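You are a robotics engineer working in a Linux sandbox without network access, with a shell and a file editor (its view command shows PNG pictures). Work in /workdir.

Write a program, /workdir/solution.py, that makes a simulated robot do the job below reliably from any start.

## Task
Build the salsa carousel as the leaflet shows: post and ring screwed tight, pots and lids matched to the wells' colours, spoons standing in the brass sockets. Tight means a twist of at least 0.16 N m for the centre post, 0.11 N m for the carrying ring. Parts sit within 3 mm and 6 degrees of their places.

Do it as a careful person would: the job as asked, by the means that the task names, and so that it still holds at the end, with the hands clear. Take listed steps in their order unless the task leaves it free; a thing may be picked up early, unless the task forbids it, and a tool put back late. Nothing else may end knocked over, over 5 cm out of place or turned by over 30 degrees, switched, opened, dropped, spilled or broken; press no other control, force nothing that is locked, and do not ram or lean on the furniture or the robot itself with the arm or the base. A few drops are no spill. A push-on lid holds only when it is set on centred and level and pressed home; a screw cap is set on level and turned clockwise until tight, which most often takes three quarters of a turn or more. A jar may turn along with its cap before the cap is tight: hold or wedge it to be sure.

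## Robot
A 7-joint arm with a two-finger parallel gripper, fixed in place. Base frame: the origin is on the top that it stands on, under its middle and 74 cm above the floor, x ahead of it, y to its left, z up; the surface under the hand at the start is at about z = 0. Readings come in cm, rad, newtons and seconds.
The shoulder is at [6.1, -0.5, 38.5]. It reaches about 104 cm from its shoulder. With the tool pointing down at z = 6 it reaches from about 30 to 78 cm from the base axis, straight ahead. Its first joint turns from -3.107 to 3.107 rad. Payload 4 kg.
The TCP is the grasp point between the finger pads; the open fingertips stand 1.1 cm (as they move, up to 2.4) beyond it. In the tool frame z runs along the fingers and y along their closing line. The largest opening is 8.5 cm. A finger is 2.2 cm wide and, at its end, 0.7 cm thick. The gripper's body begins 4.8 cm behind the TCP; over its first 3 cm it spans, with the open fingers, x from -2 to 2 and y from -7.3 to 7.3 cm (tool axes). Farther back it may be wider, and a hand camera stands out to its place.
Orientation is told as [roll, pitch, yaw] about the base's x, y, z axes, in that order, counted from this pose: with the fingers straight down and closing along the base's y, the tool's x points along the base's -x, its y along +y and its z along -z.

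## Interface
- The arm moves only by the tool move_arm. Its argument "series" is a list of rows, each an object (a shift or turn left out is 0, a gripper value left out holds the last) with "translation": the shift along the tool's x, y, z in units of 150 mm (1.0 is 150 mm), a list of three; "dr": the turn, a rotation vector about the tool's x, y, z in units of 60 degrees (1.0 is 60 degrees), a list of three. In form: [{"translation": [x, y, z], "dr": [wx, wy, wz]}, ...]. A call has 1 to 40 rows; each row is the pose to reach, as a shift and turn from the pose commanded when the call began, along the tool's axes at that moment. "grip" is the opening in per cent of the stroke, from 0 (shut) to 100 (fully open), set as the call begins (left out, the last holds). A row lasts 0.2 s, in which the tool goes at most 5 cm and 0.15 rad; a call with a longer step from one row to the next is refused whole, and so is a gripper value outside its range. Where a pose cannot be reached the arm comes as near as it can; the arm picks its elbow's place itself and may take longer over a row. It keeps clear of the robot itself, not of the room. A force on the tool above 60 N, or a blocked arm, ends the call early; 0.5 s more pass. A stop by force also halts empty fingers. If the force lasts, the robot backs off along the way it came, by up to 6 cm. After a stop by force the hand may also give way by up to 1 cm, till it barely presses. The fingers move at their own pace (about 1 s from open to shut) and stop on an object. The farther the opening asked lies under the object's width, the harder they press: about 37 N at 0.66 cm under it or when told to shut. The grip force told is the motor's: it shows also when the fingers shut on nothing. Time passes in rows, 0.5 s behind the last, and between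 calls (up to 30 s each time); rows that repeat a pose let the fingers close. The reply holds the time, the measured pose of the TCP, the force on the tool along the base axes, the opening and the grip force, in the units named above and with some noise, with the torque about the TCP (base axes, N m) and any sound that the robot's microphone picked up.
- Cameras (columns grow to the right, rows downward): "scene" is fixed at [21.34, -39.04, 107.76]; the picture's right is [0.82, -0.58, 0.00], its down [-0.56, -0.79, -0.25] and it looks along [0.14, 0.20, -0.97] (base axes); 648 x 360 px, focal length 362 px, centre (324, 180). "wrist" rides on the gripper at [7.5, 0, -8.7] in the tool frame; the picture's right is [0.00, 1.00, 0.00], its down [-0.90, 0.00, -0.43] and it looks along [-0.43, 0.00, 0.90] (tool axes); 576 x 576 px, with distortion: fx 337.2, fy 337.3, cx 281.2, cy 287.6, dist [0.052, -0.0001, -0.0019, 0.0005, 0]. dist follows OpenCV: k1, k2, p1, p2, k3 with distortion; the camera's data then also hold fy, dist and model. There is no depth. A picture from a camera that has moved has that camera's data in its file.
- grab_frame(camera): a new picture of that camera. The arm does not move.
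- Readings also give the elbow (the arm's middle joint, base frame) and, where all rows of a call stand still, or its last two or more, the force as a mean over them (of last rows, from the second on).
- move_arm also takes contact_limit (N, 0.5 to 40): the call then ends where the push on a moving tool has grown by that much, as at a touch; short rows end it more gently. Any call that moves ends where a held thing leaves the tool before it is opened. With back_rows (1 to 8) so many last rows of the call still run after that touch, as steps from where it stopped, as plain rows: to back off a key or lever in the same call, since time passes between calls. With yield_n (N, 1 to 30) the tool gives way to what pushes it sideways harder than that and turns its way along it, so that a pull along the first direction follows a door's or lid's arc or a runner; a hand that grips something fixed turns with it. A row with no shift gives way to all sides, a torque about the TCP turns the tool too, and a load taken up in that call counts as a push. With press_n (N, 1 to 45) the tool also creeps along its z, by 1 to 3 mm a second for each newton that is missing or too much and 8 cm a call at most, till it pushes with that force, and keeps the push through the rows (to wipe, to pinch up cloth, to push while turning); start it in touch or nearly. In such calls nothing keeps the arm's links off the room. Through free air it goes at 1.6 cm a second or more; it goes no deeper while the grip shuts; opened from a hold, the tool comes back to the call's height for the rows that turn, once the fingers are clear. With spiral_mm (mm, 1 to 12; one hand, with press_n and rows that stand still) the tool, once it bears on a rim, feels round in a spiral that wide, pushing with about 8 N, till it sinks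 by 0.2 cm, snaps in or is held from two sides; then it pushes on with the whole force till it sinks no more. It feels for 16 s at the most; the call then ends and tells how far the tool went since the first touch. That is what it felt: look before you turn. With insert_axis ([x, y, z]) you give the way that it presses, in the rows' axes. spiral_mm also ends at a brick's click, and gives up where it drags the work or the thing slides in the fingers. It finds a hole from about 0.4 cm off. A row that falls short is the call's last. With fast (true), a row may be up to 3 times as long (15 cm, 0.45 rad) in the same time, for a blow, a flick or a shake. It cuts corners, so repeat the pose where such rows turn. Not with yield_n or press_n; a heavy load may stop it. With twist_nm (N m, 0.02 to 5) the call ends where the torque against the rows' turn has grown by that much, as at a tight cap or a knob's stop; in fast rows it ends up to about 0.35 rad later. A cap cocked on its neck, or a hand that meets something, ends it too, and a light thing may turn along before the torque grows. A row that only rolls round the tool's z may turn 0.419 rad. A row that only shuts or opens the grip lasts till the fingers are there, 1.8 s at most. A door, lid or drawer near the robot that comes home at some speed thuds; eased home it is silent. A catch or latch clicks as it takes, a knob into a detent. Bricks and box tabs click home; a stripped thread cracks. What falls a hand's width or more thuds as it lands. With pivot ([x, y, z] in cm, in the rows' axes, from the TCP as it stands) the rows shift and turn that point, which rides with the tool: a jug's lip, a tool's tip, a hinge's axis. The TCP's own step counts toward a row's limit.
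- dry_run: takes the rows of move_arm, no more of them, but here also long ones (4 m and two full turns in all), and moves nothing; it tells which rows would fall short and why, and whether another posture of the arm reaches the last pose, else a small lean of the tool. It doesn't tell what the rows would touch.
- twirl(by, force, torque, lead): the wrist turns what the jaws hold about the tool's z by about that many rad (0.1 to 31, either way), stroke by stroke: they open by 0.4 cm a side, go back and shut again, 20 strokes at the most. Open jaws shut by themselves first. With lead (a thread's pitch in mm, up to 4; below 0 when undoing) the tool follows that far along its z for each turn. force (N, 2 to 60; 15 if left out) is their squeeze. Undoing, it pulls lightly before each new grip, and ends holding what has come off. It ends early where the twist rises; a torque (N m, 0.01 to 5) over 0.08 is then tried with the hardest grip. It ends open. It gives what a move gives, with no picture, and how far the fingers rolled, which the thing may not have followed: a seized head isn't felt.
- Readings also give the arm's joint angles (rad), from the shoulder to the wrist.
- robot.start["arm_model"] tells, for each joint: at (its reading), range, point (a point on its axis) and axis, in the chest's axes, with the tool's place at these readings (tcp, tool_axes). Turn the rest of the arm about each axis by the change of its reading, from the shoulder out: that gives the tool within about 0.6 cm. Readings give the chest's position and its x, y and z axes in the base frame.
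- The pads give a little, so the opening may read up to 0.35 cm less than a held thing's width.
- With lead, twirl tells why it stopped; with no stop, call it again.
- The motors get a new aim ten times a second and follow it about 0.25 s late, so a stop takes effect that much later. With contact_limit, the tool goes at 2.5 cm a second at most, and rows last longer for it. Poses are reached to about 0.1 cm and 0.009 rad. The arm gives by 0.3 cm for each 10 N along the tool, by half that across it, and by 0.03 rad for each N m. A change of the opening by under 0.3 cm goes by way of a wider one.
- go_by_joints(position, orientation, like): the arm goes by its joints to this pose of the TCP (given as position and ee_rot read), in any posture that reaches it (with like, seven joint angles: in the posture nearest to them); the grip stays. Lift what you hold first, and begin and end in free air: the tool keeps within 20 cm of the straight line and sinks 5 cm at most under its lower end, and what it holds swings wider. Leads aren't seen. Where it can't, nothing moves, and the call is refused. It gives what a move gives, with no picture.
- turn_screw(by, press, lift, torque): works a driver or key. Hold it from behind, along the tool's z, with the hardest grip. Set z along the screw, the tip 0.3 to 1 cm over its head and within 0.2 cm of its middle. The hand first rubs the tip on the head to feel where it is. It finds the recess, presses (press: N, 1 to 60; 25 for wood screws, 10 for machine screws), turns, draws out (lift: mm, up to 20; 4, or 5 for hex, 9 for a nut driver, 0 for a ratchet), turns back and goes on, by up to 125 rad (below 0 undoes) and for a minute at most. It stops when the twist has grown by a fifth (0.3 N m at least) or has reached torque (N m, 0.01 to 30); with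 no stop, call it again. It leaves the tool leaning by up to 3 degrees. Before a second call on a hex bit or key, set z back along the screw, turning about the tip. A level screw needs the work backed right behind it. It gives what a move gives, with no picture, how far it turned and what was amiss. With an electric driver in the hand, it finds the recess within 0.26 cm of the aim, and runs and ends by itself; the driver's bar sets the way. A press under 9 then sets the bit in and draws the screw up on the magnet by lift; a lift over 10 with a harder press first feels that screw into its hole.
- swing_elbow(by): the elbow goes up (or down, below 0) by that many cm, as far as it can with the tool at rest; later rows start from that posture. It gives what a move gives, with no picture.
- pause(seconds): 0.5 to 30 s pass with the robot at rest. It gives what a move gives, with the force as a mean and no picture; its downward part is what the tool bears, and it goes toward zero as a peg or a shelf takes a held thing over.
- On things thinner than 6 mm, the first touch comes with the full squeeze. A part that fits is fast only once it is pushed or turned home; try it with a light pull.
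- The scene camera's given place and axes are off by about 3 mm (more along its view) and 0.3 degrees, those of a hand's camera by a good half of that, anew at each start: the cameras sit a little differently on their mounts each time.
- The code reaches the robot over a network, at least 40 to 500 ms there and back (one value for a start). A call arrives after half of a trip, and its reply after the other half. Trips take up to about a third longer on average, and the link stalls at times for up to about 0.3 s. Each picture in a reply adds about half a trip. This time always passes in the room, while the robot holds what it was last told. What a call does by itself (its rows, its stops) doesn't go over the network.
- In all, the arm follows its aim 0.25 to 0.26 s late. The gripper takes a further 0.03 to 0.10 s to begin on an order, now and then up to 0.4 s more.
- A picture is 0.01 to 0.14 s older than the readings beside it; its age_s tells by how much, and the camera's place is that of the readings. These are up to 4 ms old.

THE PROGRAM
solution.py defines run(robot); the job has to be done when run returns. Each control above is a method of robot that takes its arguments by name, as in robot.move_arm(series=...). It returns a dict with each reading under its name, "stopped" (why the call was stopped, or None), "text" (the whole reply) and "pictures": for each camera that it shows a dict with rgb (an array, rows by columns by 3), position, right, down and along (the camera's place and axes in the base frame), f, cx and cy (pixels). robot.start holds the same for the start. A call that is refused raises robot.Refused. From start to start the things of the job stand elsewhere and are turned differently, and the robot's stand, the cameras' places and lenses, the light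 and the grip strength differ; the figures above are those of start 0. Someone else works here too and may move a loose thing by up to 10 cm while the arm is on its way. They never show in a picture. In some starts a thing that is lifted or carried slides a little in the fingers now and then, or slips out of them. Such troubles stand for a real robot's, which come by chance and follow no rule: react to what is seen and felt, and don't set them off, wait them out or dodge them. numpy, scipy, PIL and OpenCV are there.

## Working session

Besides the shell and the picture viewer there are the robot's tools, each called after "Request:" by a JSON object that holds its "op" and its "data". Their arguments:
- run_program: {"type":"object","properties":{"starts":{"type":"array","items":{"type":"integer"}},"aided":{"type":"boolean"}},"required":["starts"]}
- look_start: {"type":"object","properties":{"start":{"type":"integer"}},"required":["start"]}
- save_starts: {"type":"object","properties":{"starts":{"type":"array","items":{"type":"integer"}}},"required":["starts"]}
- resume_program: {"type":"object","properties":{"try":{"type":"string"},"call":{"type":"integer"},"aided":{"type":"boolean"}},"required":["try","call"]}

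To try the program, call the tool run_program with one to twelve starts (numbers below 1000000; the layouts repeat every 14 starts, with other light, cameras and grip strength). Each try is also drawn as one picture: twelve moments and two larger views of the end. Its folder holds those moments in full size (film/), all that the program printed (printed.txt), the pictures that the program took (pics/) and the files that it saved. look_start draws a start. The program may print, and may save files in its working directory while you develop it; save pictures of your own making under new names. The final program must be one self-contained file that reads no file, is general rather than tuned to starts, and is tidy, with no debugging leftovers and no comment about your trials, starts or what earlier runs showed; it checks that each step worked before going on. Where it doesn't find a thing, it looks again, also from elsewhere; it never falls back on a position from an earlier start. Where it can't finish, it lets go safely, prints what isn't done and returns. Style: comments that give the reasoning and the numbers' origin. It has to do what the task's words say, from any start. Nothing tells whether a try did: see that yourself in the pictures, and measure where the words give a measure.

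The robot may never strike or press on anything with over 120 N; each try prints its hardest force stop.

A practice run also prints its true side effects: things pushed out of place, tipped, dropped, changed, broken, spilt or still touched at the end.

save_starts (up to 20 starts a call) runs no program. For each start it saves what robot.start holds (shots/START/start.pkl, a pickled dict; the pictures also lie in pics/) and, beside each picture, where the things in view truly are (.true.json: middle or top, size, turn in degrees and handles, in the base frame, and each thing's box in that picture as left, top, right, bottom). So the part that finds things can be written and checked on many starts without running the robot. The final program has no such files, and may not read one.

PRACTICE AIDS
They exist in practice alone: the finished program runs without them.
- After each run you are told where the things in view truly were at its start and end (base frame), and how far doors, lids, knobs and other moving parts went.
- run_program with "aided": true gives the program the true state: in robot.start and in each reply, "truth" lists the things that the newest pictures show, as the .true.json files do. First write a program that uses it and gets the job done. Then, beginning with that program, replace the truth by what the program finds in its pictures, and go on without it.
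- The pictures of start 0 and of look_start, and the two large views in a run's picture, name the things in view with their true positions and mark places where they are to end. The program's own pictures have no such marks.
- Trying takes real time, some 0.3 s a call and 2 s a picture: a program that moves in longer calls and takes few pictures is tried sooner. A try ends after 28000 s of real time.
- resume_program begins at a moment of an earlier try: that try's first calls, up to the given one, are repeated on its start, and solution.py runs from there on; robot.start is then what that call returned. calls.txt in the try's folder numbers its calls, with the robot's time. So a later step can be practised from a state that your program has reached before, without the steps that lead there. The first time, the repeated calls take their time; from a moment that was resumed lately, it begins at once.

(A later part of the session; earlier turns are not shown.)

```bash
cd /workdir; cat src/m_job.py src/z_dev.py dev/exp8.py
```

```text
# ---------------------------------------------------------------- building the carousel

class Job(Handling):

    def __init__(self, robot):
        super().__init__(robot)
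        # The leaflet's order, with each part's seat. It shows the spoons with their hollows outward.
        self.seat = {part: Seat(self.foot, upright(0, 0, z))
                     for part, z in ((self.bearing, 1.8), (self.turntable, 2.8), (self.post, 6.5), (self.ring, 15.0))}
        self.seat.update((pot, Seat(self.turntable, upright(*well[:2], 0.8))) for pot, well in zip(self.pots, WELLS))
        self.seat.update((lid, Seat(pot, upright(0, 0, 4.6))) for lid, pot in zip(self.lids, self.pots))
        self.seat.update((spoon, Seat(self.turntable, upright(*socket[:2], 1.4, heading(socket))))
                         for spoon, socket in zip(self.spoons, SOCKETS))
        self.undone = list(self.seat)

    def seats(self, part):
        """The part's seat at the turns that it may take; the turntable at those that leave the rest in easy reach."""
        if part in self.spoons:
            return [self.seat[part]]
        seats = self.seat[part].spun()
        return sorted(seats, key=lambda seat: -self.ease_later(seat.pose))[:4] if part is self.turntable else seats

    def ease_later(self, table):
        worst = [max(ease(table * Pose(well + 5.5 * UP, hand_axes(heading(well) + PI + turn, -0.2)))
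                     for turn in (-0.5, 0, 0.5)) for well in WELLS]
        for spoon, turn in itertools.product(self.spoons, (0, PI)):
            worst.append(max(min(ease(spoon.pose * spin(turn) * grip), ease(table * self.seat[spoon].offset * grip))
                             for grip in spoon.grips[::3]))
        return min(worst)

    # Screwing

    def turn(self, part, angle, **options):
        """Turns the held part about its axis; below 0 is clockwise, which tightens."""
        arm, count = self.arm, int(abs(angle) / 0.13) + 1
        axis = Pose(arm.aim(part.offset.p))
        return arm.rows([axis * spin(angle * (k + 1) / count) * axis.inv() * arm.aim for k in range(count)],
                        touching=True, **options)

    def stroke(self, part):
        """Turns as far as the wrist goes, pressing lightly; tells how far, and whether the part still runs free."""
        before = self.arm.pose
        # Running free takes under 0.05 N m.
        free = self.turn(part, -np.clip(self.arm.joints[6] + 2.5, 0.3, 2.6), press_n=4.5, twist_nm=0.08)
        return self.arm.pose.angle(before), free

    def wind_back(self, part):
        """Opens, turns the hand back (by half a turn for the flat ring) and grips again on the spindle's axis."""
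        arm = self.arm
        arm.grip(2 * part.radius + 1.3)
        arm.raise_elbow()
        turn = 2.5 - arm.joints[6] if part.alike == ROUND else PI
        start = Pose(flat(self.foot.pose.p) + arm.aim.p[2] * UP, hand_axes(arm.aim.yaw + PI))
        arm.settle(start)
        for shares in np.linspace(0, 1, 17)[1:].reshape(2, -1):
            arm.rows([Pose(start.p, rot_z(share * turn) @ start.R) for share in shares])
        arm.settle(Pose(start.p, rot_z(turn) @ start.R))
        arm.grip(0)
        part.offset = Pose(part.offset.p * UP, part.offset.R)

    def tighten(self, part):
        """Turns on in small steps till the twist is 30 % over the task's; tells whether it came tight."""
        twists = []
        for _ in range(20):
            self.turn(part, -0.04)
            twists.append(self.arm.twist(4))
            if len(twists) > 1 and np.mean(twists[-2:]) > 1.3 * part.torque:
                return True
            if len(twists) > 4 and np.mean(twists[-2:]) < 0.04:
                return False
        return np.mean(twists[-5:]) > 1.1 * part.torque  # a weak grip slips before that

    def start_thread(self, part):
        turned, free = self.stroke(part)
        if not free:
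            self.turn(part, min(turned + 0.3, 2.9))
            raise Trouble('it went on crooked')

    def screw(self, part):
        """Screws the held part down and tight. Both threads take about four turns."""
        free = True
        for _ in range(30):
            if self.arm.joints[6] < -1.7:
                self.wind_back(part)
            if free:
                free = self.stroke(part)[1]
            elif self.tighten(part):
                return
            else:
                free = True
        raise Trouble('it does not come tight')

    # Checking

    def misfit(self, part, pose):
        """How far a pose is from the part's seat, as a share of the 3 mm and 6 degrees that the task allows."""
        off = self.seat[part].pose.inv() * pose
        gauge = np.minimum(part.middle, 3.5)  # a spoon may lean in its socket, so it is judged lower down
        turn = off.angle(Pose()) if part in self.spoons else off.tilt
        return max(np.linalg.norm(off(gauge) - gauge) / 0.3, turn / np.radians(6))

    def seated(self, part, views):
        others = self.others(part)
        pose = fit_any_turn(views, part, part.pose, others).pose if part in self.spoons else part.pose
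        found = fit_freely(views, part, pose, others)
        if len(views) > 1:
            found = self.fit_level(views, part, pose, found)
        return found.support > 0.55 and self.misfit(part, found.pose) < 1

    def verify(self, part):
        """Checks a part that has just been let go; one view tells depth poorly, so in doubt from all round."""
        views = [self.look()]
        self.confirm(self.foot, views)
        if not self.seated(part, views):
            views = self.look_round(part.pose(part.middle), max(24, part.pose.p[2] + 14))
            self.confirm(self.foot, views)
            if not self.seated(part, views):
                part.lose()
                raise Trouble('it is not in its seat')

    def inspect(self):
        """A last look from all round. The bearing and the pots are covered now, but they set their covers' places."""
        views = self.look_round(self.foot.pose.p + 9 * UP, 27)
        self.confirm(self.foot, views)
        self.undone = [part for part in self.seat
                       if part not in [self.bearing] + self.pots and not self.seated(part, views)]
        for part in reversed(self.undone):
            part.lose()

    # The steps

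    def find_lost(self):
        for part in self.kit:
            if part.offset is None:
                # A part that sits down in a seat rests on nothing that the search knows of.
                kind = next((kind for kind in (self.pots, self.lids) if part in kind), [part])
                seats = self.spoon_holes() if part in self.spoons else [self.seat[k] for k in kind if k in self.seat]
                guesses = [seat.pose * spin(turn) for seat in seats if seat.base.pose for turn in (0, PI / 2)]
                self.locate(part, guesses + [part.last] * bool(part.last))

    def set_aside(self, part):
        self.take(part)
        self.lift(part)
        self.put_down(part)
        self.find_lost()

    def make_way(self):
        """Moves aside what stands where the turntable is drawn out to, or where it is to end.

        If its hub is under the plate or behind the mast, it is then dragged out by a socket.
        """
        table = self.turntable
        hemmed_in = not self.in_seat(table) and not any(self.top_grips(table, self.seats(table)))
        forward = hemmed_in * max(MAST[0] + 9 - table.pose.p[0], 0) * level(0)
        yard = clear_of_plate(table.pose.p + forward, table.radius)
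        for part in self.small:
            apart = min(np.linalg.norm(flat(part.pose.p - place)) for place in (self.foot.pose.p, yard))
            if part.base is None and apart < table.radius + part.radius + 0.3:
                self.set_aside(part)
        if hemmed_in:
            self.take(table)
            self.arm.shift(flat(yard - table.pose.p), step=1.0, contact_limit=12)
            self.let_go(table, upright(*table.pose.p[:2], 0, table.pose.yaw))

    def in_seat(self, part):
        """It may have dropped into its seat, or have been left there. What is on its thread must not be lifted."""
        return self.misfit(part, part.pose) < (3 if part.torque else 1)

    def stand_up(self, part):
        """Moves and rights a part till it can be gripped from above."""
        for _ in range(5):
            if self.in_seat(part) or not part.fallen and any(self.top_grips(part, self.seats(part))):
                return
            self.set_aside(part)
        raise Trouble('it does not stay upright')

    def fit_part(self, part):
        if part is self.turntable:
            self.make_way()
        else:
            self.stand_up(part)
        seat, there = self.seat[part], self.in_seat(part)
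        if part.torque or not there:
            self.take(part, self.seats(part))
        if not there:
            self.lift(part)
            self.set_in(part, self.seats(part))
            if part.torque:
                self.start_thread(part)
        try:
            if part.torque:
                self.screw(part)
        finally:
            if part.pose:
                turn = 0 if part in self.spoons else part.pose.yaw - seat.pose.yaw
                self.let_go(part, seat.pose * spin(turn), seat.base)
        self.verify(part)

    def recover(self):
        """Frees the hand, finds what has got lost, and makes sure of the carousel's place."""
        if self.arm.load:
            self.find_lost()  # first, so that nothing is put down on it
            self.put_down(self.arm.load)
        else:
            self.back_off()
        self.find_lost()
        self.confirm(self.foot, [self.look(self.viewpoint(self.foot.pose.p, 24, self.arm.joints[6] + PI))])

    def persist(self, name, action):
        setbacks = 0
        while setbacks < 10:
            try:
                if setbacks:
                    self.recover()
                self.find_lost()
                return action()
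            except Trouble as trouble:
                print('%s: %s' % (name, trouble))
                setbacks += 5 if isinstance(trouble, Missing) else 1
        raise Trouble('giving up on the ' + name)

    def build(self):
        self.survey()
        for _ in range(3):
            while self.undone:
                self.persist(self.undone[0].name, lambda: self.fit_part(self.undone[0]))
                del self.undone[0]
            self.persist('last check', self.inspect)
            if not self.undone:
                return

    def stand_clear(self):
        try:
            if self.arm.load:
                self.put_down(self.arm.load)
        except Trouble:
            self.arm.shift(-self.arm.aim.p[2] * UP, step=0.5, contact_limit=4, touching=True)
            self.arm.load = None
        self.back_off()
        self.arm.rise_to(30)


def run(robot):
    job = Job(robot)
    for action in job.build, job.stand_clear:
        try:
            action()
        except Trouble as trouble:
            print(trouble)
    print('Not done: ' + ', '.join(part.name for part in job.undone) if job.undone else 'The carousel is built.')

# ======== development harness (not in the final program)
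import pickle, time, traceback
_log=open('log.txt','w'); _views=[]; _S=dict(n=0,truth=None,job=None,tag='')
def _p(*a): print(*a,file=_log,flush=True)
def _r(x,n=2): return str(np.round(np.asarray(x,float),n).tolist()).replace(' ','')
class _Robot:
    def __init__(s,r): s._r=r; s.start=r.start; s.Refused=r.Refused
    def __getattr__(s,name):
        f=getattr(s._r,name)
        def g(**kw):
            o=f(**kw); _S['n']+=1
            if name=='grab_frame':
                _S['truth']=o.get('truth'); a=_S['job'].arm; p=dict(o['pictures']['wrist'])
                p['rgb']=cv2.imencode('.png',p['rgb'])[1]
                _views.append((f"{_S['n']}_{_S['tag']}",p,dict({k:v for k,v in a.reply.items() if k not in('pictures','text','arm_model')},truth=_S['truth'],mount=a.mount.copy())))
                _p('  c',_S['n'],'look'); return o
            opts={k:(round(v,1) if isinstance(v,float) else v) for k,v in kw.items() if k!='series'}
            std=('stopped in','mean force','clock','position','ee_rot','ft_force','wrist_torque','gripper_width','grasp_force','joint a','elbow','joints allow','chest')
            ex=' | '.join(l for l in o['text'].split('\n') if not l.startswith(std))
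            _p('  c',_S['n'],name[:5],len(kw.get('series',())),opts or '',_r(o['position']),_r(o['ee_rot']),'F',_r(o.get('mean force',o['ft_force']),1),'T',o['wrist_torque'][2],'w',o['gripper_width'],'j',_r(o['joint angles'][2:3]+o['joint angles'][4:],1),'t',o['clock'],('STOP '+o['stopped'][11:110]) if o['stopped'] else '',ex[:200])
            return o
        return g
print=lambda *a,_o=print,**k:(_p('PRINT',*a),_o(*a)) if 'file' not in k else _o(*a,**k)
_KEY={'foot':'carousel foot','leaflet':'salsa carousel leaflet'}
def _err(part):
    if not _S['truth'] or not part.pose: return ''
    key=_KEY.get(part.name) or ('salsa pot' if part.name.endswith('pot') else 'pot lid' if part.name.endswith('lid') else 'salsa spoon' if part.name[-1].isdigit() else part.name)
    mid=part.pose((0,0,5.4 if key=='salsa spoon' else part.skin[:,2].max()/2))
    T=[t for t in _S['truth'] if t['name']==key]
    if not T: return 'unseen'
    t=min(T,key=lambda t:np.linalg.norm(t['centre']-mid)); e=mid-t['centre']
    y='' if part.alike==ROUND else ' yaw %.1f'%np.degrees(wrap((part.pose.yaw-np.radians(t['yaw'])-{'turntable':PI/2,'salsa spoon':-PI/2}.get(key,0))*part.alike)/part.alike)
    return f"err {_r(e)}{y} tilt {np.degrees(part.pose.tilt):.1f}/{t['tilt']}"+(' BIG' if np.abs(e[:2]).max()>0.25 else '')
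_fit=fit; _fits=[]
def fit(*a,**k):
    r=_fit(*a,**k); _fits.append(r); return r
def _fs():
    s=' '.join('%.2f/%d'%(r.support,r.count) for r in (_fits if len(_fits)<4 else [_fits[0],max(_fits,key=lambda r:r.support),_fits[-1]]))+(' (%d fits)'%len(_fits) if len(_fits)>3 else ''); _fits.clear(); return s
def _wrap(cls,name,after=False):
    f=getattr(cls,name)
    def g(self,*a,**k):
        part=a[0] if a and isinstance(a[0],Part) else None
        if not after:
            _p(name.upper(),part.name if part else ''); _S['tag']=name+'_'+(part.name.replace(' ','') if part else '')
        else: _fits.clear()
        try: r=f(self,*a,**k)
        except Trouble as e:
            if after: _p('  !!',name,repr(e),_fs())
            raise
        if after:
            if name=='confirm' and (part is self.foot or part.rides_on(self.foot) and part not in self.spoons) and self.mounted(): part=self.turntable
            x=''
            if name=='seated': x='misfit %.2f off %s'%(self.misfit(part,_fits[-1].pose),_r((part.pose.inv()*_fits[-1].pose)(part.middle)-part.middle))
            if name=='search': x='worth %.2f'%r[0]+(' at %s tilt %.0f'%(_r(r[1](part.middle)),np.degrees(r[1].tilt)) if r[1] else '')
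            _p(' ',name,part.name if part else '',r if isinstance(r,(bool,np.bool_)) else '',_fs(),x,_r(part.pose.p) if part and part.pose else '',_err(part) if part else '',
                     'hand '+_r(part.offset.p)+_r(part.offset.R[:,2],3) if part and part.base is self.arm else '', _r(self.arm.mount,4) if name=='calibrate' else '')
        return r
    setattr(cls,name,g)
for _n in ('survey','take','lift','set_in','screw','tighten','let_go','locate','verify','put_down','recover','inspect','stand_clear'): _wrap(Job,_n)
for _n in ('confirm','measure_held','find','calibrate','seated','search','locate'): _wrap(Job,_n,True)
_init=Job.__init__
def _i(self,robot): _S['job']=self; _init(self,robot)
Job.__init__=_i
_run=run
def run(robot):
    t=time.time()
    try: globals().get('_experiment',_run)(_Robot(robot))
    except Exception: traceback.print_exc(); _p(traceback.format_exc())
    finally:
        pickle.dump(_views,open('views.pkl','wb')); print('calls',_S['n'],'pics',len(_views),'real %.0f cpu %.0f'%(time.time()-t,time.process_time()))

# every spoon's first lowering is aimed 0.15 to 0.3 cm off, to exercise the taps
_lower=Job.lower; _done=set(); _rng=np.random.default_rng(int(time.time()*1000)%100000)
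def _lo(self,part,home):
    if part in self.spoons and part not in _done:
        _done.add(part); e=_rng.uniform(0.15,0.3)*level(_rng.uniform(0,2*PI)); n=_S['n']
        r=_lower(self,part,home+e); _p('OFFAIM',part.name,_r(e),r,'calls',_S['n']-n); return r
    return _lower(self,part,home)
Job.lower=_lo
```

```bash
cd /workdir; cat src/f_parts.py src/g_detect.py
```

```text
# ---------------------------------------------------------------- the kit

WOOD, DARK, WHITE, BROWN, RED, GREEN, YELLOW, CLAY, OPEN = (1 << k for k in range(9))
COLOURS = {'yellow': YELLOW, 'red': RED, 'green': GREEN}  # the order of the wells, anticlockwise
GLAZES = dict(COLOURS, red=RED | CLAY)                     # in the shade, red glaze looks like clay
WELLS = [6.2 * level(k * 2 * PI / 3) for k in range(3)]   # in the turntable's axes, x toward the yellow well
SOCKETS = [7.4 * level((k + 0.5) * 2 * PI / 3) for k in range(3)]
ROUND = 24                                                 # a round part is tried at so many turns
LEANS = (0, -0.1, -0.2, -0.3, 0.15)                        # pitches of the hand that keep it off the post
ANY_TILT = np.linspace(0, PI, 13)
LONG_TILT = np.r_[0, PI / 2 + 0.15 * np.arange(-9, 6)]     # a long thin thing hardly stands on its head
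HOLES = [np.array([x, 0.0, 0.0]) for x in (-6, 0, 6)]     # in the spoon block


def rings(*sizes, count=12):
    return np.vstack([circle(r, z, count) for r, z in sizes])


def row_of(xs, ys, z):
    return np.array([(x, y, z) for x in xs for y in ys], float)


class Part:
    """A thing of the kit: origin in the middle of its underside, z up. Sizes are in cm, from close-up pictures.

    probes: (paints, points) where the upright part shows one of these paints, or none of them if negative.
    paints: what it may look like from any side.     alike: how many turns about z look the same.
    coat: (paints, points) that tell it from others of its shape, if not all of its surface does.
    tilts: the tilts at which it may come to rest.    steady: the tilt from which it drops back upright.
    height, girth: where it is gripped from above, across one of the yaws, and how wide it is there.
    waists: heights to grip it at from any side.      handles: (use, grip, width) to drag it by, if it has no waists.
    depth: from first overlapping its seat till it rests there.
    travel, torque: how far its thread then draws it down, and the twist that the task calls tight.
    """

    def __init__(self, name, bodies, probes, paints, coat=None, alike=ROUND, tilts=(0,), steady=0.0,
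                 height=0.0, girth=0.0, yaws=(0,), pitches=(0,), waists=(), handles=(),
                 depth=0.0, travel=0.0, torque=0.0):
        self.name, self.bodies, self.probes, self.paints, self.alike = name, bodies, probes, paints, alike
        self.tilts, self.steady, self.girth, self.waists, self.depth = tilts, steady, girth, waists, depth
        self.handles, self.travel, self.torque = handles, travel, torque
        self.grips = [Pose((0, 0, height), hand_axes(yaw, pitch)) for yaw in yaws for pitch in pitches]
        self.skin = np.vstack([body.skin() for body in bodies if not isinstance(body, Mark)])
        self.coat = coat or (paints, self.skin)
        self.radius = np.hypot(self.skin[:, 0], self.skin[:, 1]).max()
        self.middle = self.skin[:, 2].max() / 2 * UP
        self.size = max(self.radius, self.middle[2])
        self.base = self.offset = None  # what carries it (None: nothing that moves), and its pose on that
        self.last = None                # where it was before it got lost

    @property
    def pose(self):
        if self.base is None or self.offset is None:
            return self.offset
        return self.base.pose and self.base.pose * self.offset

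    @property
    def fallen(self):
        """Whether it tilts too far to be gripped from above."""
        return bool(self.waists) and self.pose.tilt > 0.45

    def put(self, pose, base=None):
        self.base, self.offset = base, base.pose.inv() * pose if base else pose

    def lose(self):
        self.last, self.base, self.offset = self.pose or self.last, None, None

    def rides_on(self, other):
        return isinstance(self.base, Part) and (self.base is other or self.base.rides_on(other))

    def end_on(self, offset):
        """Whether, so held, a long part points its top at the camera and shows too little to be measured."""
        return self.tilts is LONG_TILT and offset.R[0, 2] > 0.17

    def spins(self):
        return [spin(k * 2 * PI / self.alike) for k in range(self.alike)]

    def attitudes(self):
        """The ways it may stand or lie, so closely spaced that its ends move by some 7 mm from one to the next."""
        for tilt in self.tilts:
            ways = np.linspace(0, 2 * PI, int(2 * PI * abs(np.sin(tilt)) * self.size / 0.7) + 1, False)
            turns = (0, PI / 2) if tilt else np.arange(0, 2 * PI / self.alike, 0.7 / self.radius)
            for way, turn in itertools.product(ways, (0,) if self.alike == ROUND else turns):
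                yield rot_z(way) @ rot([0, tilt, 0]) @ rot_z(turn)


def make_foot():
    disc = Lathe([(0, 0), (7.8, 0), (7.98, 0.4), (7.98, 1.15), (7.7, 1.35), (0, 1.8)], crease=PI)
    spindle = Lathe([(0, 1.5), (0.6, 1.5), (0.6, 6.53), (0.39, 6.63), (0.39, 7.7), (0.3, 7.8), (0, 7.8)], crease=1)
    probes = [(DARK, rings((4, 1.6), (7.3, 1.4))), (-DARK, rings((9, 0.5), count=24))]
    return Part('foot', [disc, spindle], probes, DARK)


def make_bearing():
    body = Lathe([(0.65, 0), (2.32, 0), (2.37, 0.05), (2.37, 0.95), (2.32, 1), (0.65, 1)], crease=1)
    probes = [(YELLOW, rings((1.2, 1), (1.9, 1))), (-YELLOW, rings((3, 0.5))), (-YELLOW, rings((0.15, 1), count=4))]
    return Part('bearing ring', [body], probes, YELLOW, tilts=ANY_TILT[:7], steady=1.0,
                height=2.4, girth=4.7, waists=(0.5,), depth=6.0)


def make_turntable():
    bodies = [Lathe([(0.65, 0), (9.7, 0), (9.81, 0.15), (9.81, 1.38), (9.7, 1.48), (0.65, 1.48)], crease=1.2),
              Lathe([(0.63, 1.2), (1.77, 1.2), (1.77, 3.61), (0.63, 3.61)])]
    bodies += [Mark(r, 1.48, well) for well in WELLS for r in (3.2, 2.51)]
    bodies += [Lathe([(0.56, 1.2), (0.89, 1.2), (0.89, 3.86), (0.56, 3.86)], socket) for socket in SOCKETS]
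    probes = [(BROWN, rings((1.2, 3.6), (9.4, 1.4))), (-BROWN, rings((11, 0.7), count=18))]
    probes += [(paint, rings((2.8, 1.5), (1.2, 1.2), count=6) + well) for paint, well in zip(COLOURS.values(), WELLS)]
    handles = [(0, Pose(socket + 4.6 * UP, hand_axes(k * PI / 8)), 1.78) for socket in SOCKETS for k in range(16)]
    return Part('turntable', bodies, probes, BROWN | RED | GREEN | YELLOW, alike=1, tilts=np.arange(12) * 0.07,
                height=4.2, girth=3.5, yaws=np.arange(24) * PI / 12, handles=handles, depth=5.0)


def make_post():
    wood = Lathe([(0, 0), (1.48, 0), (1.5, 1.69), (1.08, 2.42), (1.08, 3.63), (1.39, 5.1), (1.4, 7.62), (1.09, 8.57),
                  (0, 8.57)])
    stud = Lathe([(0, 8.3), (0.29, 8.3), (0.29, 9.42), (0.22, 9.54), (0, 9.54)], crease=PI)
    probes = [(WHITE, rings((0.08, 9.3), count=3)), (WOOD, rings((0.9, 8), (0.9, 5), (1, 1), count=6)),
              (WOOD, rings((2.5, 0)))]
    return Part('centre post', [wood, stud], probes, WOOD, tilts=LONG_TILT, steady=0.12,
                height=7.2, girth=2.8, waists=(6.3, 4.0, 1.0), depth=0.8, travel=0.5, torque=0.16)


def make_ring():
    base = Lathe([(0, 0), (1.08, 0), (1.08, 1.23), (0.35, 1.8), (0, 1.8)])
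    on_edge = rot([PI / 2, 0, 0])  # the loop stands in the part's xz plane
    loop = Lathe(circle(0.29, 0, 12)[:, :2] + (1.68, 0), (0, 0, 3.36), on_edge)
    probes = [(YELLOW, rings((0.5, 1.2), count=6)), (YELLOW, circle(1.68, 0, 12) @ on_edge.T + 3.36 * UP),
              (WOOD, rings((2.0, 0), (2.8, 0)))]
    return Part('carrying ring', [base, loop], probes, YELLOW, alike=2, tilts=ANY_TILT[:10], steady=0.25,
                height=4.2, girth=0.6, waists=(3.36, 0.7), depth=0.65, travel=0.4, torque=0.11)


def make_pot(colour):
    body = Lathe([(0, 0), (2.28, 0), (2.28, 0.65), (2.9, 1.9), (3.0, 2.5), (2.93, 4.4), (2.99, 5.26), (2.64, 5.26),
                  (2.64, 2.8), (1.8, 0.8), (0, 0.8)], crease=1.7)
    paint = COLOURS[colour]
    probes = [(CLAY, rings((1, 5.2), (2.1, 5.2), count=8)), (-CLAY, rings((3.4, 5.2))),
              (paint, rings((2.87, 5.2), count=24))]
    band = [Mark(2.99, 3.29), Mark(2.96, 4.07)]
    outside = rings((1.4, 0), (2.2, 0.4), (2.45, 1.3), (2.85, 2.5), (2.85, 4.7), (2.82, 5.26), count=24)
    return Part(colour + ' pot', [body, Mark(2.64, 5.26)] + band, probes, paint | CLAY, (GLAZES[colour], outside),
                tilts=ANY_TILT, steady=0.4, height=4.6, girth=5.9, pitches=LEANS, waists=(3.2,), depth=0.7)


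def make_lid(colour):
    body = Lathe([(0, 0), (2.4, 0), (2.4, 0.69), (2.98, 0.69), (2.98, 0.99), (0.7, 1.76), (0.65, 2.2), (0.88, 2.37),
                  (0.88, 3.26), (0.7, 3.42), (0, 3.42)], crease=1.4)
    paint = COLOURS[colour]
    probes = [(paint, rings((1.6, 1.5), (2.6, 1.1))), (WOOD, rings((3.8, 0.6))),
              (paint, rings((0.2, 1.7), (0.3, 3.2), count=4))]
    return Part(colour + ' lid', [body], probes, GLAZES[colour], tilts=ANY_TILT, steady=0.9,
                height=4.2, girth=1.75, pitches=LEANS, waists=(0.85, 2.8), depth=0.7)


def make_block():
    bodies = [Box((-8, -1.8, 0), (8, 1.8, 3))] + [Mark(0.55, 3, hole) for hole in HOLES]
    along = np.linspace(-7.3, 7.3, 9)
    probes = [(BROWN, row_of(along, (-1.2, 1.2), 3)), (WOOD, row_of(along, (-3.8, 3.8), 1)),
              (WOOD, row_of((-10, 10), (-1.5, 0, 1.5), 1))]
    return Part('spoon block', bodies, probes, BROWN, alike=2)


def make_spoon(number):
    """The bowl is hollow toward the part's x."""
    handle = Lathe([(0, 0), (0.39, 0), (0.5, 0.22), (0.5, 7.58), (0, 7.58)])
    bowl = Lathe([(0, -0.77), (0.56, -0.77), (1.14, -0.5), (1.4, 0), (0, 0)], (0.385, 0, 9.46),
                 [(0, 0, 1), (1, 0, 0), (0, 1.27, 0)], crease=1)
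    return Part('spoon %d' % number, [handle, bowl], [], WOOD, alike=1, tilts=LONG_TILT, steady=0.1,
                height=10.9, girth=0.8, yaws=(PI / 2, -PI / 2), pitches=(0, -0.25, 0.25),
                waists=(6.0, 4.5, 3.0, 9.5, 1.2), depth=2.45)


def make_leaflet():
    """An A3 page on a stand; the origin is in the middle of its foot and it leans back toward y by 27 degrees."""
    along = np.linspace(-20.3, 20.3, 15)
    margins = np.vstack([row_of((-20.6, 20.6), (0.51 * z,), z) for z in (2, 4, 6, 8)])
    page = Part('leaflet', [Box((-21, 0, 0), (21, 19.3, 0.5))],
                [(WHITE, row_of(along, (0.25,), 0.5)), (WOOD, row_of(along, (-1.2,), 0)), (WHITE, margins),
                 (-WHITE, row_of((-22.5, 22.5), (0, 0.5, 1), 0.3))], WHITE, alike=1)
    page.skin[:, 2] = np.minimum(page.skin[:, 1] / 0.47 + 1, 27)
    return page


# ---------------------------------------------------------------- finding things by their colours

def tints(view):
    """Red and blue against green, and brightness, all as logarithms."""
    log = np.log(view.soft + 4)
    return log[..., 0] - log[..., 1], log[..., 2] - log[..., 1], log[..., 1]


def table_tint(views):
    """The table's commonest tint: the reference that takes out the light's colour cast."""
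    maps = [np.dstack(tints(view)[:2]) for view in views]
    # The leaflet may fill a view, but within 48 cm of the robot most of what there is to see is table.
    near = rings(*[(r, 0) for r in range(28, 48)], count=300)
    rough = np.median(np.vstack([sample(tint, view.project(near[view.shows(near)]))
                                 for tint, view in zip(maps, views)]), 0)
    rest = np.vstack([tint[view.free > 0] for tint, view in zip(maps, views)]) - rough
    counts = cv2.GaussianBlur(np.histogram2d(*rest.T, 21, [(-0.105, 0.105)] * 2)[0], (0, 0), 1.5)
    return rough + 0.01 * (np.array(np.unravel_index(counts.argmax(), counts.shape)) - 10)


def paint_map(view, table):
    """For each pixel the paints that it may be. The bounds lie midway between the kit's colours and the table's."""
    u, v, light = tints(view)
    u, v = u - table[0], v - table[1]
    bare = (np.abs(u) < 0.05) & (np.abs(v) < 0.07) & (view.free > 0)
    light = light - (np.percentile(light[bare], 60) if bare.sum() > 500 else np.log(160))
    grey = (u < -0.05) & (u > -0.28) & (v > 0.13)
    paints = (WOOD * ((np.abs(u) < 0.09) & (v > -0.24) & (v < 0.12) & (light > -0.55))
              + DARK * (grey & (light < -0.45)) + WHITE * (grey & (light > -0.55))
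              + BROWN * ((u > 0) & (u < 0.28) & (v > -0.2) & (v < 0.22) & (light < -0.38))
              + RED * ((u > 0.22) & (v > -0.05) & (light > -1.3)) + GREEN * (u < -0.25)
              + YELLOW * ((v < -0.26) & (u > -0.1) & (u < 0.27) & (light > -0.8))
              + CLAY * ((u > 0.25) & (v < 0.08) & (light < -0.75)))
    return np.uint16((paints + OPEN) * (view.free > 0))


def paints_at(view, places, points):
    return view.paints.take(view.pixels(places, points))


def likeness(views, probes, places, axes):
    """How well the colours suit a part at each of the places: the geometric mean of its probes' shares of hits."""
    result = np.ones(len(places))
    for paint, points in probes:
        alive = np.flatnonzero(result > 0)
        hits, seen = np.zeros(len(alive)), np.zeros(len(alive))
        for view in views:
            paints = paints_at(view, places[alive], points @ axes.T)
            seen += (paints > 0).sum(1)
            hits += ((paints > 0) & ((paints & abs(paint) > 0) == (paint > 0))).sum(1)
        # One view can be fooled by what lies behind, so hits count fully only if a second one has some too.
        share = hits / np.maximum(seen, min(1.5, 0.8 * len(views)) * len(points))
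        result[alive] *= np.where(share > 0.12, share, 0)
    return result ** (1 / len(probes))


def candidates(views, part, places, most=6):
    """The best upright poses of a part at the places, by colour alone."""
    paint, points = part.probes[0]
    middle = points[np.argsort(np.hypot(points[:, 0], points[:, 1]))[:3]] * (0.5, 0.5, 1)
    places = places[np.any([paints_at(view, places, middle) & paint for view in views], (0, 2))]
    count = 1 if part.alike == ROUND else int(2 * PI * max(part.radius, 3) / part.alike / 0.9)
    turns = [rot_z(k * 2 * PI / part.alike / count) for k in range(count)]
    scores = np.array([likeness(views, part.probes, places, axes) for axes in turns])
    found, best = [], scores.max(0)
    while len(found) < most and best.size and best.max() > max([0.4] + [0.7 * score for score, _ in found]):
        k = best.argmax()
        found.append((best[k], Pose(places[k], turns[scores[:, k].argmax()])))
        best[np.linalg.norm(places - places[k], axis=1) < max(2, part.radius)] = 0
    return found


# ---------------------------------------------------------------- finding a thing however it lies

WAYS = 8  # directions of edges that are told apart


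def edge_maps(view, known):
    """For each direction, how clear an edge runs near each pixel. The known (bodies, pose) things' are left out."""
    dx, dy = (cv2.Sobel(view.soft, -1, *order, scale=1 / 8) / (view.soft.mean(2, keepdims=True) + 30)
              for order in ((1, 0), (0, 1)))
    xx, xy, yy = (dx * dx).mean(2), (dx * dy).mean(2), (dy * dy).mean(2)
    clear = view.free / (xx + yy + (2.5 * Trace.FAINT) ** 2)
    for k, (bodies, pose) in enumerate(known):
        for u, v in np.int32(Trace(view, bodies, pose, known[:k] + known[k + 1:], 0).uv + 0.5):
            cv2.circle(clear, (int(u), int(v)), 2, 0, -1)
    maps = []
    for angle in np.arange(WAYS) * 2 * PI / WAYS:
        along = np.clip(((yy - xx) * np.cos(angle) - 2 * xy * np.sin(angle)) * clear, 0, None) ** 2
        maps.append(cv2.GaussianBlur(cv2.dilate(np.float32(along), np.ones((5, 5), np.uint8)), (0, 0), 1.5))
    return np.array(maps)


def thinned(points, count):
    return points[np.linspace(0, len(points) - 1, min(count, len(points))).astype(int)]


def paint_share(views, part, middles, axes):
    """How much of the part would show its own paints, with its middle at each of the places."""
    points = 0.8 * (thinned(part.skin, 14) - part.middle) @ axes.T
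    paints = np.array([paints_at(view, middles, points) for view in views])
    return np.sum(paints & part.paints > 0, (0, 2)) / np.maximum(np.sum(paints > 0, (0, 2)), 20)


def coat_share(views, part, pose, others):
    """How much of what the views would show of the part's coat has its colour. All pots are clay inside."""
    paints, coat, hits = part.coat[0], pose(thinned(part.coat[1], 200)), [0]
    for view in views:
        seen = coat[view.shows(coat) & ~hidden(coat, view.camera.p, [(part.bodies, pose)] + others)]
        hits.extend(paints_at(view, seen, np.zeros((1, 3)))[:, 0] & paints > 0)
    return np.mean(hits)


def outline_share(views, maps, part, middles, axes):
    """How much of the part's outline the pictures would show, with its middle at each of the places."""
    total, seen, whole, centre = 0, 0, 0, middles.mean(0)
    for view, edge_map in zip(views, maps):
        eye = (view.camera.p - centre) @ axes + part.middle
        points, ways = (thinned(array, 70) for array in edges_of(part.bodies, eye))
        keep = ~hidden(points, eye, [(part.bodies, Pose())])
        points, ways = (points[keep] - part.middle) @ axes.T, ways[keep] @ axes.T
        runs = view.project(centre + points + 0.1 * ways) - view.project(centre + points)
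        way = np.rint(heading(runs.T) * WAYS / PI).astype(int) % WAYS
        pixels = view.pixels(middles, points)
        total = total + edge_map.take(pixels + np.int32(way * view.free.size)).sum(1)
        seen, whole = seen + view.free.take(pixels).sum(1), whole + len(points)
    return total / np.maximum(seen, 0.6 * whole)


def rummage(views, part, known, resting):
    """Tries the part at every attitude and at every place that resting(axes) gives for its middle."""
    maps, rough = [edge_maps(view, known) for view in views], []
    for axes in part.attitudes():
        middles = resting(axes)
        share = paint_share(views, part, middles, axes)
        middles, share = middles[share > 0.35], np.minimum(share[share > 0.35], 0.7)
        if len(middles):
            score = outline_share(views, maps, part, middles, axes) * share
            rough += [(score[k], Pose(middles[k], axes) * Pose(-part.middle)) for k in np.argsort(-score)[:4]]
    picks = []
    for _, pose in sorted(rough, key=lambda option: -option[0])[:400]:
        apart = [np.linalg.norm(pose(part.skin[::40]) - other(part.skin[::40]), axis=1).mean() for other in picks]
        if min(apart, default=9) > 1.0 and len(picks) < 20:
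            picks.append(pose)
    return picks


def overlap(part, pose, things):
    """How much of the part's core would lie inside the (bodies, pose) things."""
    core = pose(part.middle + 0.8 * (thinned(part.skin, 60) - part.middle))
    return np.mean(np.any([body.holds(place.inv()(core)) for bodies, place in things for body in bodies], 0))


def fit_freely(views, part, pose, others):
    """Fits a part that may have shifted or tilted any way by a few mm."""
    tilt = 0.5 / part.size
    turn = 0 if part.alike == ROUND else min(0.8 / part.radius, 0.3)
    return fit(views, part.bodies, pose, (0.4, 0.4, 0.5, tilt, tilt, turn), pose * Pose(part.middle), others)


def fit_any_turn(views, part, pose, others):
    """Fits a part that may have turned about its own axis. Colours tell apart what looks alike in outline."""
    count, options = max(8, int(2 * PI * part.radius / 1.7)), []
    for k in range(count // part.alike):
        turned = pose * spin(k * 2 * PI / count)
        found = fit(views, part.bodies, turned, (0.4, 0.4, 0, 0, 0, PI / count), turned, others)
        hits = [np.mean(paints_at(view, found.pose.p[None], points @ found.pose.R.T) & paint > 0)
                for view in views for paint, points in part.probes if paint > 0]
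        options.append((found.support + sum(hits) / max(len(hits), 1) + 0.04 * (k == 0), found))  # in doubt, as it was
    return best(options)[1]
```

```bash
cd /workdir; cat src/b_shape.py src/c_hand.py src/d_view.py src/e_fit.py
```

```text
# ---------------------------------------------------------------- shapes

MESH = 0.4  # cm between the points that stand for a surface


def circle(r, z, count=None):
    count = count or max(8, int(2 * PI * r / 0.25))
    a = (np.arange(count) + 0.5) * 2 * PI / count
    return np.c_[r * np.cos(a), r * np.sin(a), np.full(count, z)]


class Lathe:
    """A turned body. Its profile of (r, z) runs outward along the bottom, up, and inward over the top."""

    CELL = 0.02

    def __init__(self, profile, at=(0, 0, 0), axes=np.eye(3), crease=0.6):
        self.profile = np.array(profile, float)
        self.at, self.axes = np.array(at, float), np.array(axes, float)
        self.back = np.linalg.inv(self.axes)
        self.runs = np.roll(self.profile, -1, 0) - self.profile
        self.normals = unit(self.runs[:, ::-1] * [1, -1])
        bend = np.arctan2(self.runs[:, 1], self.runs[:, 0])
        self.sharp = wrap(bend - np.roll(bend, 1)) > crease
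        self.low, high = self.profile[:, 1].min(), self.profile[:, 1].max()
        wide = self.profile[:, 0].max()
        self.middle = self.outward([0, 0, (self.low + high) / 2])
        self.reach = np.hypot(wide, (high - self.low) / 2) * np.linalg.norm(self.axes, 2)
        # The section, shrunk a little so that a ray that grazes the body counts as free.
        section = np.zeros((int((high - self.low) / self.CELL) + 5, int(wide / self.CELL) + 3), np.uint8)
        cv2.fillPoly(section, [np.int32(np.round((self.profile - [0, self.low]) / self.CELL + [0, 2]))], 1)
        self.section = cv2.erode(section, np.ones((5, 5), np.uint8)).astype(bool)

    def outward(self, points):
        return np.asarray(points, float) @ self.axes.T + self.at

    def holds(self, points):
        q = (points - self.at) @ self.back.T
        row = np.clip((q[..., 2] - self.low) / self.CELL + 2.5, 0, self.section.shape[0] - 1)
        col = np.minimum(np.hypot(q[..., 0], q[..., 1]) / self.CELL + 0.5, self.section.shape[1] - 1)
        return self.section[row.astype(int), col.astype(int)]

    def edges(self, eye):
        """Points on the creases and on the outline as seen from eye, and the edges' directions there."""
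        eye = self.back @ (eye - self.at)
        points, ways = [], []
        for k, ((r, z), (nr, nz)) in enumerate(zip(self.profile, self.normals)):
            if r > 0:
                ring = circle(r, z)
                out, rise = ring[:, :2] @ eye[:2] / r - r, eye[2] - z
                front, before = nr * out + nz * rise > 0, self.normals[k - 1] @ [out, rise + 0 * out] > 0
                ring = ring[(front | before) if self.sharp[k] else (front != before)]
                points.append(ring)
                ways.append(np.cross(UP, ring))
            # A cone's outline lies at the two bearings where its normal is square to the line of sight.
            dr, dz = self.runs[k]
            if abs(nr) > 1e-3 and r + r + dr > 0:
                cosine = (r - nz * (eye[2] - z) / nr) / max(np.hypot(*eye[:2]), 1e-6)
                count = int(np.ceil(np.hypot(dr, dz) / 0.25))
                for side in (1, -1) if abs(cosine) < 1 else ():
                    e = level(heading(eye) + side * np.arccos(cosine))
                    way = e * dr + UP * dz
                    points.append(e * r + UP * z + np.outer((np.arange(count) + 0.5) / count, way))
                    ways.append(np.tile(way, (count, 1)))
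        return self.outward(np.vstack(points)), unit(np.vstack(ways) @ self.axes.T)

    def skin(self):
        """Points all over the surface."""
        return self.outward(np.vstack([circle(*(start + t * run), max(4, int(2 * PI * (start + t * run)[0] / MESH)))
                                       for start, run in zip(self.profile, self.runs)
                                       for t in np.arange(0, 1, 1 / np.ceil(np.linalg.norm(run) / MESH + 1e-6))]))


class Mark(Lathe):
    """A painted circle or the mouth of a recess: an edge without a body."""

    def __init__(self, r, z, at=(0, 0, 0)):
        super().__init__([(r, z - 0.01), (r, z), (r - 0.01, z)], at)
        self.sharp = np.array([False, True, False])

    def edges(self, eye):
        ring = circle(*self.profile[1])
        return self.outward(ring), unit(np.cross(UP, ring))


class Box:
    def __init__(self, low, high):
        low, high = np.array(low, float), np.array(high, float)
        self.middle, self.half = (low + high) / 2, (high - low) / 2
        self.reach = np.linalg.norm(self.half)

    def holds(self, points):
        return np.all(np.abs(points - self.middle) < self.half - 0.04, -1)

    def edges(self, eye):
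        points, ways = [], []
        for k in range(3):
            along = np.arange(0.12 - self.half[k], self.half[k], 0.25)
            for signs in ((0, 1, 1), (0, 1, -1), (0, -1, 1), (0, -1, -1)):
                points.append(self.middle + np.roll(signs, k) * self.half + np.outer(along, np.eye(3)[k]))
                ways.append(np.tile(np.eye(3)[k], (len(along), 1)))
        return np.vstack(points), np.vstack(ways)

    def skin(self):
        grid = np.stack(np.meshgrid(*[np.linspace(-h, h, int(2 * h / MESH) + 2) for h in self.half]), -1)
        grid = grid.reshape(-1, 3)
        return self.middle + grid[np.any(np.abs(grid) > self.half - 1e-6, 1)]


def edges_of(bodies, eye):
    return map(np.vstack, zip(*[body.edges(eye) for body in bodies]))


def hidden(points, eye, things):
    """Which points lie behind one of the (bodies, pose) things, by walking along the lines of sight."""
    result = np.zeros(len(points), bool)
    for bodies, pose in things:
        local = pose.inv()
        start = local(points)
        rays = unit(local(eye) - start)
        for body in bodies:
            if isinstance(body, Mark):
                continue
            ahead = np.sum((body.middle - start) * rays, 1)
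            chord2 = body.reach ** 2 - np.sum((body.middle - start) ** 2, 1) + ahead ** 2
            chord = np.sqrt(np.maximum(chord2, 0))
            near = np.flatnonzero((chord2 > 0) & (ahead + chord > 0) & ~result)
            if len(near):
                steps = np.maximum(ahead - chord, 0.1)[near, None] + np.arange(0, 2 * body.reach, 0.16)
                result[near] = body.holds(start[near, None] + steps[..., None] * rays[near, None]).any(1)
    return result


# ---------------------------------------------------------------- the hand

def fingertip(width):
    """How far the fingertips stand beyond the TCP: they swing on 5.7 cm links, from 2.4 shut to 1.1 open."""
    return 2.4 - 5.7 + np.sqrt(5.7 ** 2 - max(width / 2 - 0.63, 0) ** 2)


def hand_prisms(width):
    """The gripper as convex (y, z) outlines, each with its half thickness along the tool's x."""
    y, tip = width / 2, fingertip(width)
    angle = np.arcsin(min((y - 0.57) / 5.75, 1)) + 0.1
    knuckle = np.array([3.06, -8.35]) + 3.17 * level(0.68 - angle)[:2]
    side = [([(y, tip), (y + 0.75, tip), (y + 1.4, tip - 2.2), (y + 1.4, tip - 3.75), (y, tip - 3.75)], 1.1),
            ([(y + 0.1, tip - 3.75), (y + 1.4, tip - 3.2), (y + 3.2, tip - 4.8), knuckle + (0.7, 0),
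              (3.0, -9.0), (0.6, -7.7)], 1.95)]
    palm = np.array([(-3.7, -6.3), (3.7, -6.3), (3.7, -14), (-3.7, -14)]), 3.5
    return [(np.array(outline) * (s, 1), half) for outline, half in side for s in (1, -1)] + [palm]


def hand_corners(width):
    return [np.vstack([np.c_[np.full(len(outline), x), outline] for x in (-half, half)])
            for outline, half in hand_prisms(width)]


@functools.lru_cache(None)
def hand_skin(width):
    """Points on the fingers, the palm, the last link and the camera, in the tool's axes."""
    points = []
    for outline, half in hand_prisms(width)[:-1]:
        for a, b in zip(outline, np.roll(outline, -1, 0)):
            yz = np.linspace(a, b, int(np.linalg.norm(b - a) / 0.6) + 2)
            points += [np.c_[np.full(len(yz), x), yz] for x in np.linspace(-half, half, int(half / 0.3) + 2)]
    points += [circle(r, z, 24) for r, z in ((0.8, -6.3), (1.8, -6.3), (2.8, -6.3), (3.6, -6.6), (3.8, -8), (3.8, -10))]
    points += [circle(4.6, z, 24) for z in range(-14, -34, -3)]
    points.append(Box((3, -4.6, -12), (10, 4.6, -7.5)).skin()[::5])
    return np.vstack(points)


def hand_axes(yaw, pitch=0.0):
    """Fingers down, closing across yaw; the camera stands out against yaw. Pitch leans the hand toward yaw."""
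    return rot_z(yaw) @ rot([0, pitch, 0]) @ TOOL_DOWN



# ---------------------------------------------------------------- pictures

def sample(image, uv):
    flat = np.float32(uv).reshape(-1, 2)
    padded = np.zeros((-(-len(flat) // 1024) * 1024, 2), np.float32)  # remap takes no maps over 32767 long
    padded[:len(flat)] = flat
    found = cv2.remap(image, padded.reshape(-1, 1024, 2), None, cv2.INTER_LINEAR, borderMode=cv2.BORDER_CONSTANT)
    return found.reshape((-1,) + image.shape[2:])[:len(flat)].reshape(uv.shape[:-1] + image.shape[2:])


def camera_of(picture):
    u, _, vt = np.linalg.svd(np.array([picture['right'], picture['down'], picture['along']], float).T)
    return Pose(picture['position'], u @ vt)


class View:
    """A picture of the wrist camera, freed of its lens's distortion.

    mount is the correction of the camera's given place, shared by all views. free marks what the hand doesn't hide.
    """

    def __init__(self, picture, tool, width, mount):
        self.given, self.tool, self.mount = camera_of(picture), tool, mount
        self.lens = np.array([[picture['f'], 0, picture['cx']], [0, picture.get('fy', picture['f']), picture['cy']],
                              [0, 0, 1]])
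        rgb = np.float32(picture['rgb'])
        maps = cv2.initUndistortRectifyMap(self.lens, np.array(picture.get('dist', np.zeros(5)), float), None,
                                           self.lens, rgb.shape[1::-1], cv2.CV_32FC1)
        self.soft = np.maximum(cv2.remap(cv2.GaussianBlur(rgb, (0, 0), 0.6), *maps, cv2.INTER_LANCZOS4), 0)
        hand = cv2.remap(np.zeros(rgb.shape[:2], np.uint8), *maps, cv2.INTER_NEAREST, borderValue=1)
        for corners in hand_corners(width):
            corners[:, 2] = np.maximum(corners[:, 2], -8.0)  # the rest lies behind the camera
            cv2.fillConvexPoly(hand, cv2.convexHull(np.int32(np.clip(self.project(tool(corners)), -3000, 3000))), 1)
        hand[[0, -1]] = hand[:, [0, -1]] = 1
        self.free = np.float32(1 - cv2.dilate(hand, np.ones((9, 9), np.uint8)))
        self.paints = None

    @property
    def camera(self):
        return self.given.nudged(self.mount)

    def project(self, points):
        q = self.camera.inv()(points) @ self.lens.T
        return q[..., :2] / np.maximum(q[..., 2:], 1e-3)

    def pixels(self, places, points):
        """The flat index of the pixel of each place + each point. What is out of view falls on the picture's border."""
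        camera, (height, width) = self.camera, self.free.shape
        a, b = (np.float32(self.lens @ (array @ camera.R).T) for array in (places - camera.p, points))
        scale = 1 / np.maximum(a[2, :, None] + b[2], 1e-3)
        u, v = (np.int32(np.clip((a[k, :, None] + b[k]) * scale + 0.5, 0, end - 1))
                for k, end in enumerate((width, height)))
        return v * width + u

    def shows(self, points):
        return sample(self.free, self.project(points)) > 0.99

    def from_hand(self):
        """The same view in the tool's axes."""
        view = copy.copy(self)
        view.given = self.tool.inv() * self.given
        return view

# ---------------------------------------------------------------- fitting shapes to edges

class Trace:
    """The edges that a shape at a pose should show in a view, and the picture's contrast across each of them."""

    STEP = 0.5   # pixels between samples across an edge
    FAINT = 0.012  # change of log brightness per pixel: about twice what wood grain gives

    def __init__(self, view, bodies, pose, others, span, stress=1):
        self.view = view
        eye = view.camera.p
        points, ways = edges_of(bodies, pose.inv()(eye))
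        keep = np.flatnonzero(view.shows(pose(points)))
        keep = keep[~hidden(pose(points[keep]), eye, [(bodies, pose)] + list(others))]
        self.points, ways = points[keep], ways[keep]
        self.uv = view.project(pose(self.points))
        along = view.project(pose(self.points + 0.05 * ways)) - self.uv
        # An edge that runs along the line of sight is short in the picture and counts for little.
        self.weight = np.minimum(np.linalg.norm(along, axis=1) * 5 / 3.0, 1)
        self.weight[self.points[:, 2] < 0.25] *= stress
        along = unit(along)
        self.normal = along[:, ::-1] * (1, -1)
        self.offsets = np.arange(-span - 1, span + 1.1, self.STEP)
        if not len(keep):
            self.contrast = np.zeros((0, len(self.offsets)))
            return
        line = self.uv[:, None] + self.offsets[:, None] * self.normal[:, None]
        strip = sum(sample(view.soft, line + t * along[:, None]) for t in (-1.2, 0, 1.2)) / 3
        self.contrast = np.linalg.norm(np.gradient(strip, self.STEP, axis=1), axis=2) / np.sqrt(3)
        # Taken as a share of the brightness there, an edge is as strong in the shade as in the light.
        self.contrast *= (sample(view.free, line) > 0.99) / (strip.mean((1, 2))[:, None] + 30)

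    def shift(self, pose):
        """How many pixels each edge point moves across its edge when the shape takes this pose."""
        return np.sum((self.view.project(pose(self.points)) - self.uv) * self.normal, 1)

    def support(self, shifts):
        """How much edge there is at these shifts; the last axis runs over the points."""
        c = self.contrast
        crest = c - 0.35 * (np.roll(c, 4, 1) + np.roll(c, -4, 1))  # favours sharp edges over shading
        worth = np.clip(crest, 0, None)
        worth = worth / (worth + 2 * self.FAINT) * self.weight[:, None]
        worth[:, [0, -1]] = 0
        index = np.clip(np.rint((shifts - self.offsets[0]) / self.STEP), 0, len(self.offsets) - 1).astype(int)
        return worth[np.arange(len(c)), index].sum(-1)

    def crests(self, within):
        """For each point the sub-pixel place of the best edge within so many pixels, and the trust in it."""
        c = self.contrast
        peak = np.zeros_like(c)
        peak[:, 1:-1] = c[:, 1:-1] * (c[:, 1:-1] >= c[:, :-2]) * (c[:, 1:-1] > c[:, 2:]) * (c[:, :-2] * c[:, 2:] > 0)
        rank = np.sqrt(peak) * (peak > self.FAINT) * np.clip(1 - (self.offsets / within) ** 2 / 2, 0, None)
        rows, k = np.arange(len(c)), np.clip(rank.argmax(1), 1, c.shape[1] - 2)
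        left, top, right = c[rows, k - 1], c[rows, k], c[rows, k + 1]
        place = self.offsets[k] + self.STEP * np.clip((left - right) / (2 * (left + right - 2 * top) - 1e-9), -1, 1)
        return place, (rank[rows, k] > 0) * top / (top + 2 * self.FAINT) * self.weight


def solve(residuals, prior, scales):
    """Robust Gauss-Newton from zero. residuals(x) gives (pixels, trust); prior is the spread expected of x.

    In each round, residuals over that round's scale count for less.
    """
    x = np.zeros(len(prior))
    r, trust = residuals(x)
    jacobian = np.array([(residuals(step)[0] - r) / 1e-4 for step in np.eye(len(x)) * 1e-4]).T
    for scale in scales:
        weight = trust / (1 + ((r + jacobian @ x) / scale) ** 2)
        x = -np.linalg.solve(jacobian.T * weight @ jacobian + np.diag(np.asarray(prior, float) ** -2.0),
                             jacobian.T * weight @ r)
    return x


def twists(pose, frame, spans):
    """Moves of a part along and about the axes of frame, by spans (x, y, z, then the turns), in its own axes."""
    local = frame.inv() * pose
    moves = np.diag(np.array(spans, float))[np.flatnonzero(spans)]
    return np.c_[(moves[:, :3] + np.cross(moves[:, 3:], local.p)) @ local.R, moves[:, 3:] @ local.R]


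Fit = collections.namedtuple('Fit', 'pose support count')


def fit(views, bodies, pose, spans, frame=None, others=(), stress=1):
    """Moves a shape onto the edges in the views, searching within spans along and about the axes of frame.

    The edges of its lower end count stress times.
    The result tells what share of its visible edges the pictures bear out, and how many points of them are in view.
    """
    free = twists(pose, frame or Pose(pose.p), spans)

    def traces(span):
        made = [Trace(view, bodies, pose, others, span, stress) for view in views]
        return [trace for trace in made if len(trace.points) > 3]

    def slopes(trace):
        return np.array([trace.shift(pose.nudged(1e-3 * twist)) * 1e3 for twist in free])

    # Coarse: score a spread of moves against the contrast profiles, twice, the second time more finely.
    spread = qmc.Halton(len(free), scramble=False).random(500 * len(free)) * 2 - 1
    spread[0] = 0
    nearest = min(np.linalg.norm(view.camera.p - pose(bodies[0].middle)) for view in views)
    for scale in 1.0, 0.3:
        seen = traces(min(40.0, 3 + scale * 450 / nearest * max(*spans[:3], 4 * max(spans[3:]))))
        if not seen:
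            return Fit(pose, 0.0, 0)
        score = sum(trace.support(scale * spread @ slopes(trace)) for trace in seen)
        pose = pose.nudged(scale * spread[np.argmax(score * (1 - 0.03 * scale * np.sum(spread ** 2, 1)))] @ free)
    # Fine: least squares on the nearest crests.
    for within in 2.0, 1.2:
        seen = traces(3)
        if not seen:
            return Fit(pose, 0.0, 0)
        place, trust = map(np.concatenate, zip(*[trace.crests(within) for trace in seen]))

        def residuals(x):
            return np.concatenate([trace.shift(pose.nudged(x @ free)) for trace in seen]) - place, trust

        x = solve(residuals, np.full(len(free), 0.5), [0.6] * 4)
        left = residuals(x)[0]
        pose = pose.nudged(x @ free)
    weight = np.concatenate([trace.weight for trace in seen])
    return Fit(pose, np.average((trust > 0) & (np.abs(left) < 0.9), weights=weight), weight.sum())


def calibrate(views, things):
    """Corrects the camera's mount, shared by the views, together with the places of the (bodies, pose) things."""
    mount, poses = views[0].mount, [pose for _, pose in things]
    slide = np.eye(6)[[0, 1, 5]]
    for slack in 0.9, 0.25:
        # Each view is first fitted by itself, so that the right edges are matched however far off the mount is.
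        seen = []
        for (k, (bodies, _)), view in itertools.product(enumerate(things), views):
            others = things[:k] + things[k + 1:]
            alone = fit([view], bodies, poses[k], (slack, slack, 0, 0, 0, 0), others=others)
            if alone.support > 0.6 and alone.count > 25:
                seen.append((k, Trace(view, bodies, alone.pose, others, 4)))
        if not seen:
            break
        place, trust = map(np.concatenate, zip(*[trace.crests(1.5) for _, trace in seen]))
        before = mount.copy()

        def placed(x):
            mount[:] = before + x[:6]
            return [pose.nudged(step @ slide) for pose, step in zip(poses, x[6:].reshape(-1, 3))]

        def residuals(x):
            moved = placed(x)
            return np.concatenate([trace.shift(moved[k]) for k, trace in seen]) - place, trust

        prior = [0.2] * 3 + [0.005] * 3 + [0.3, 0.3, 0.02] * len(things)
        poses = placed(solve(residuals, prior, np.geomspace(30, 0.6, 12)))
    return poses
```

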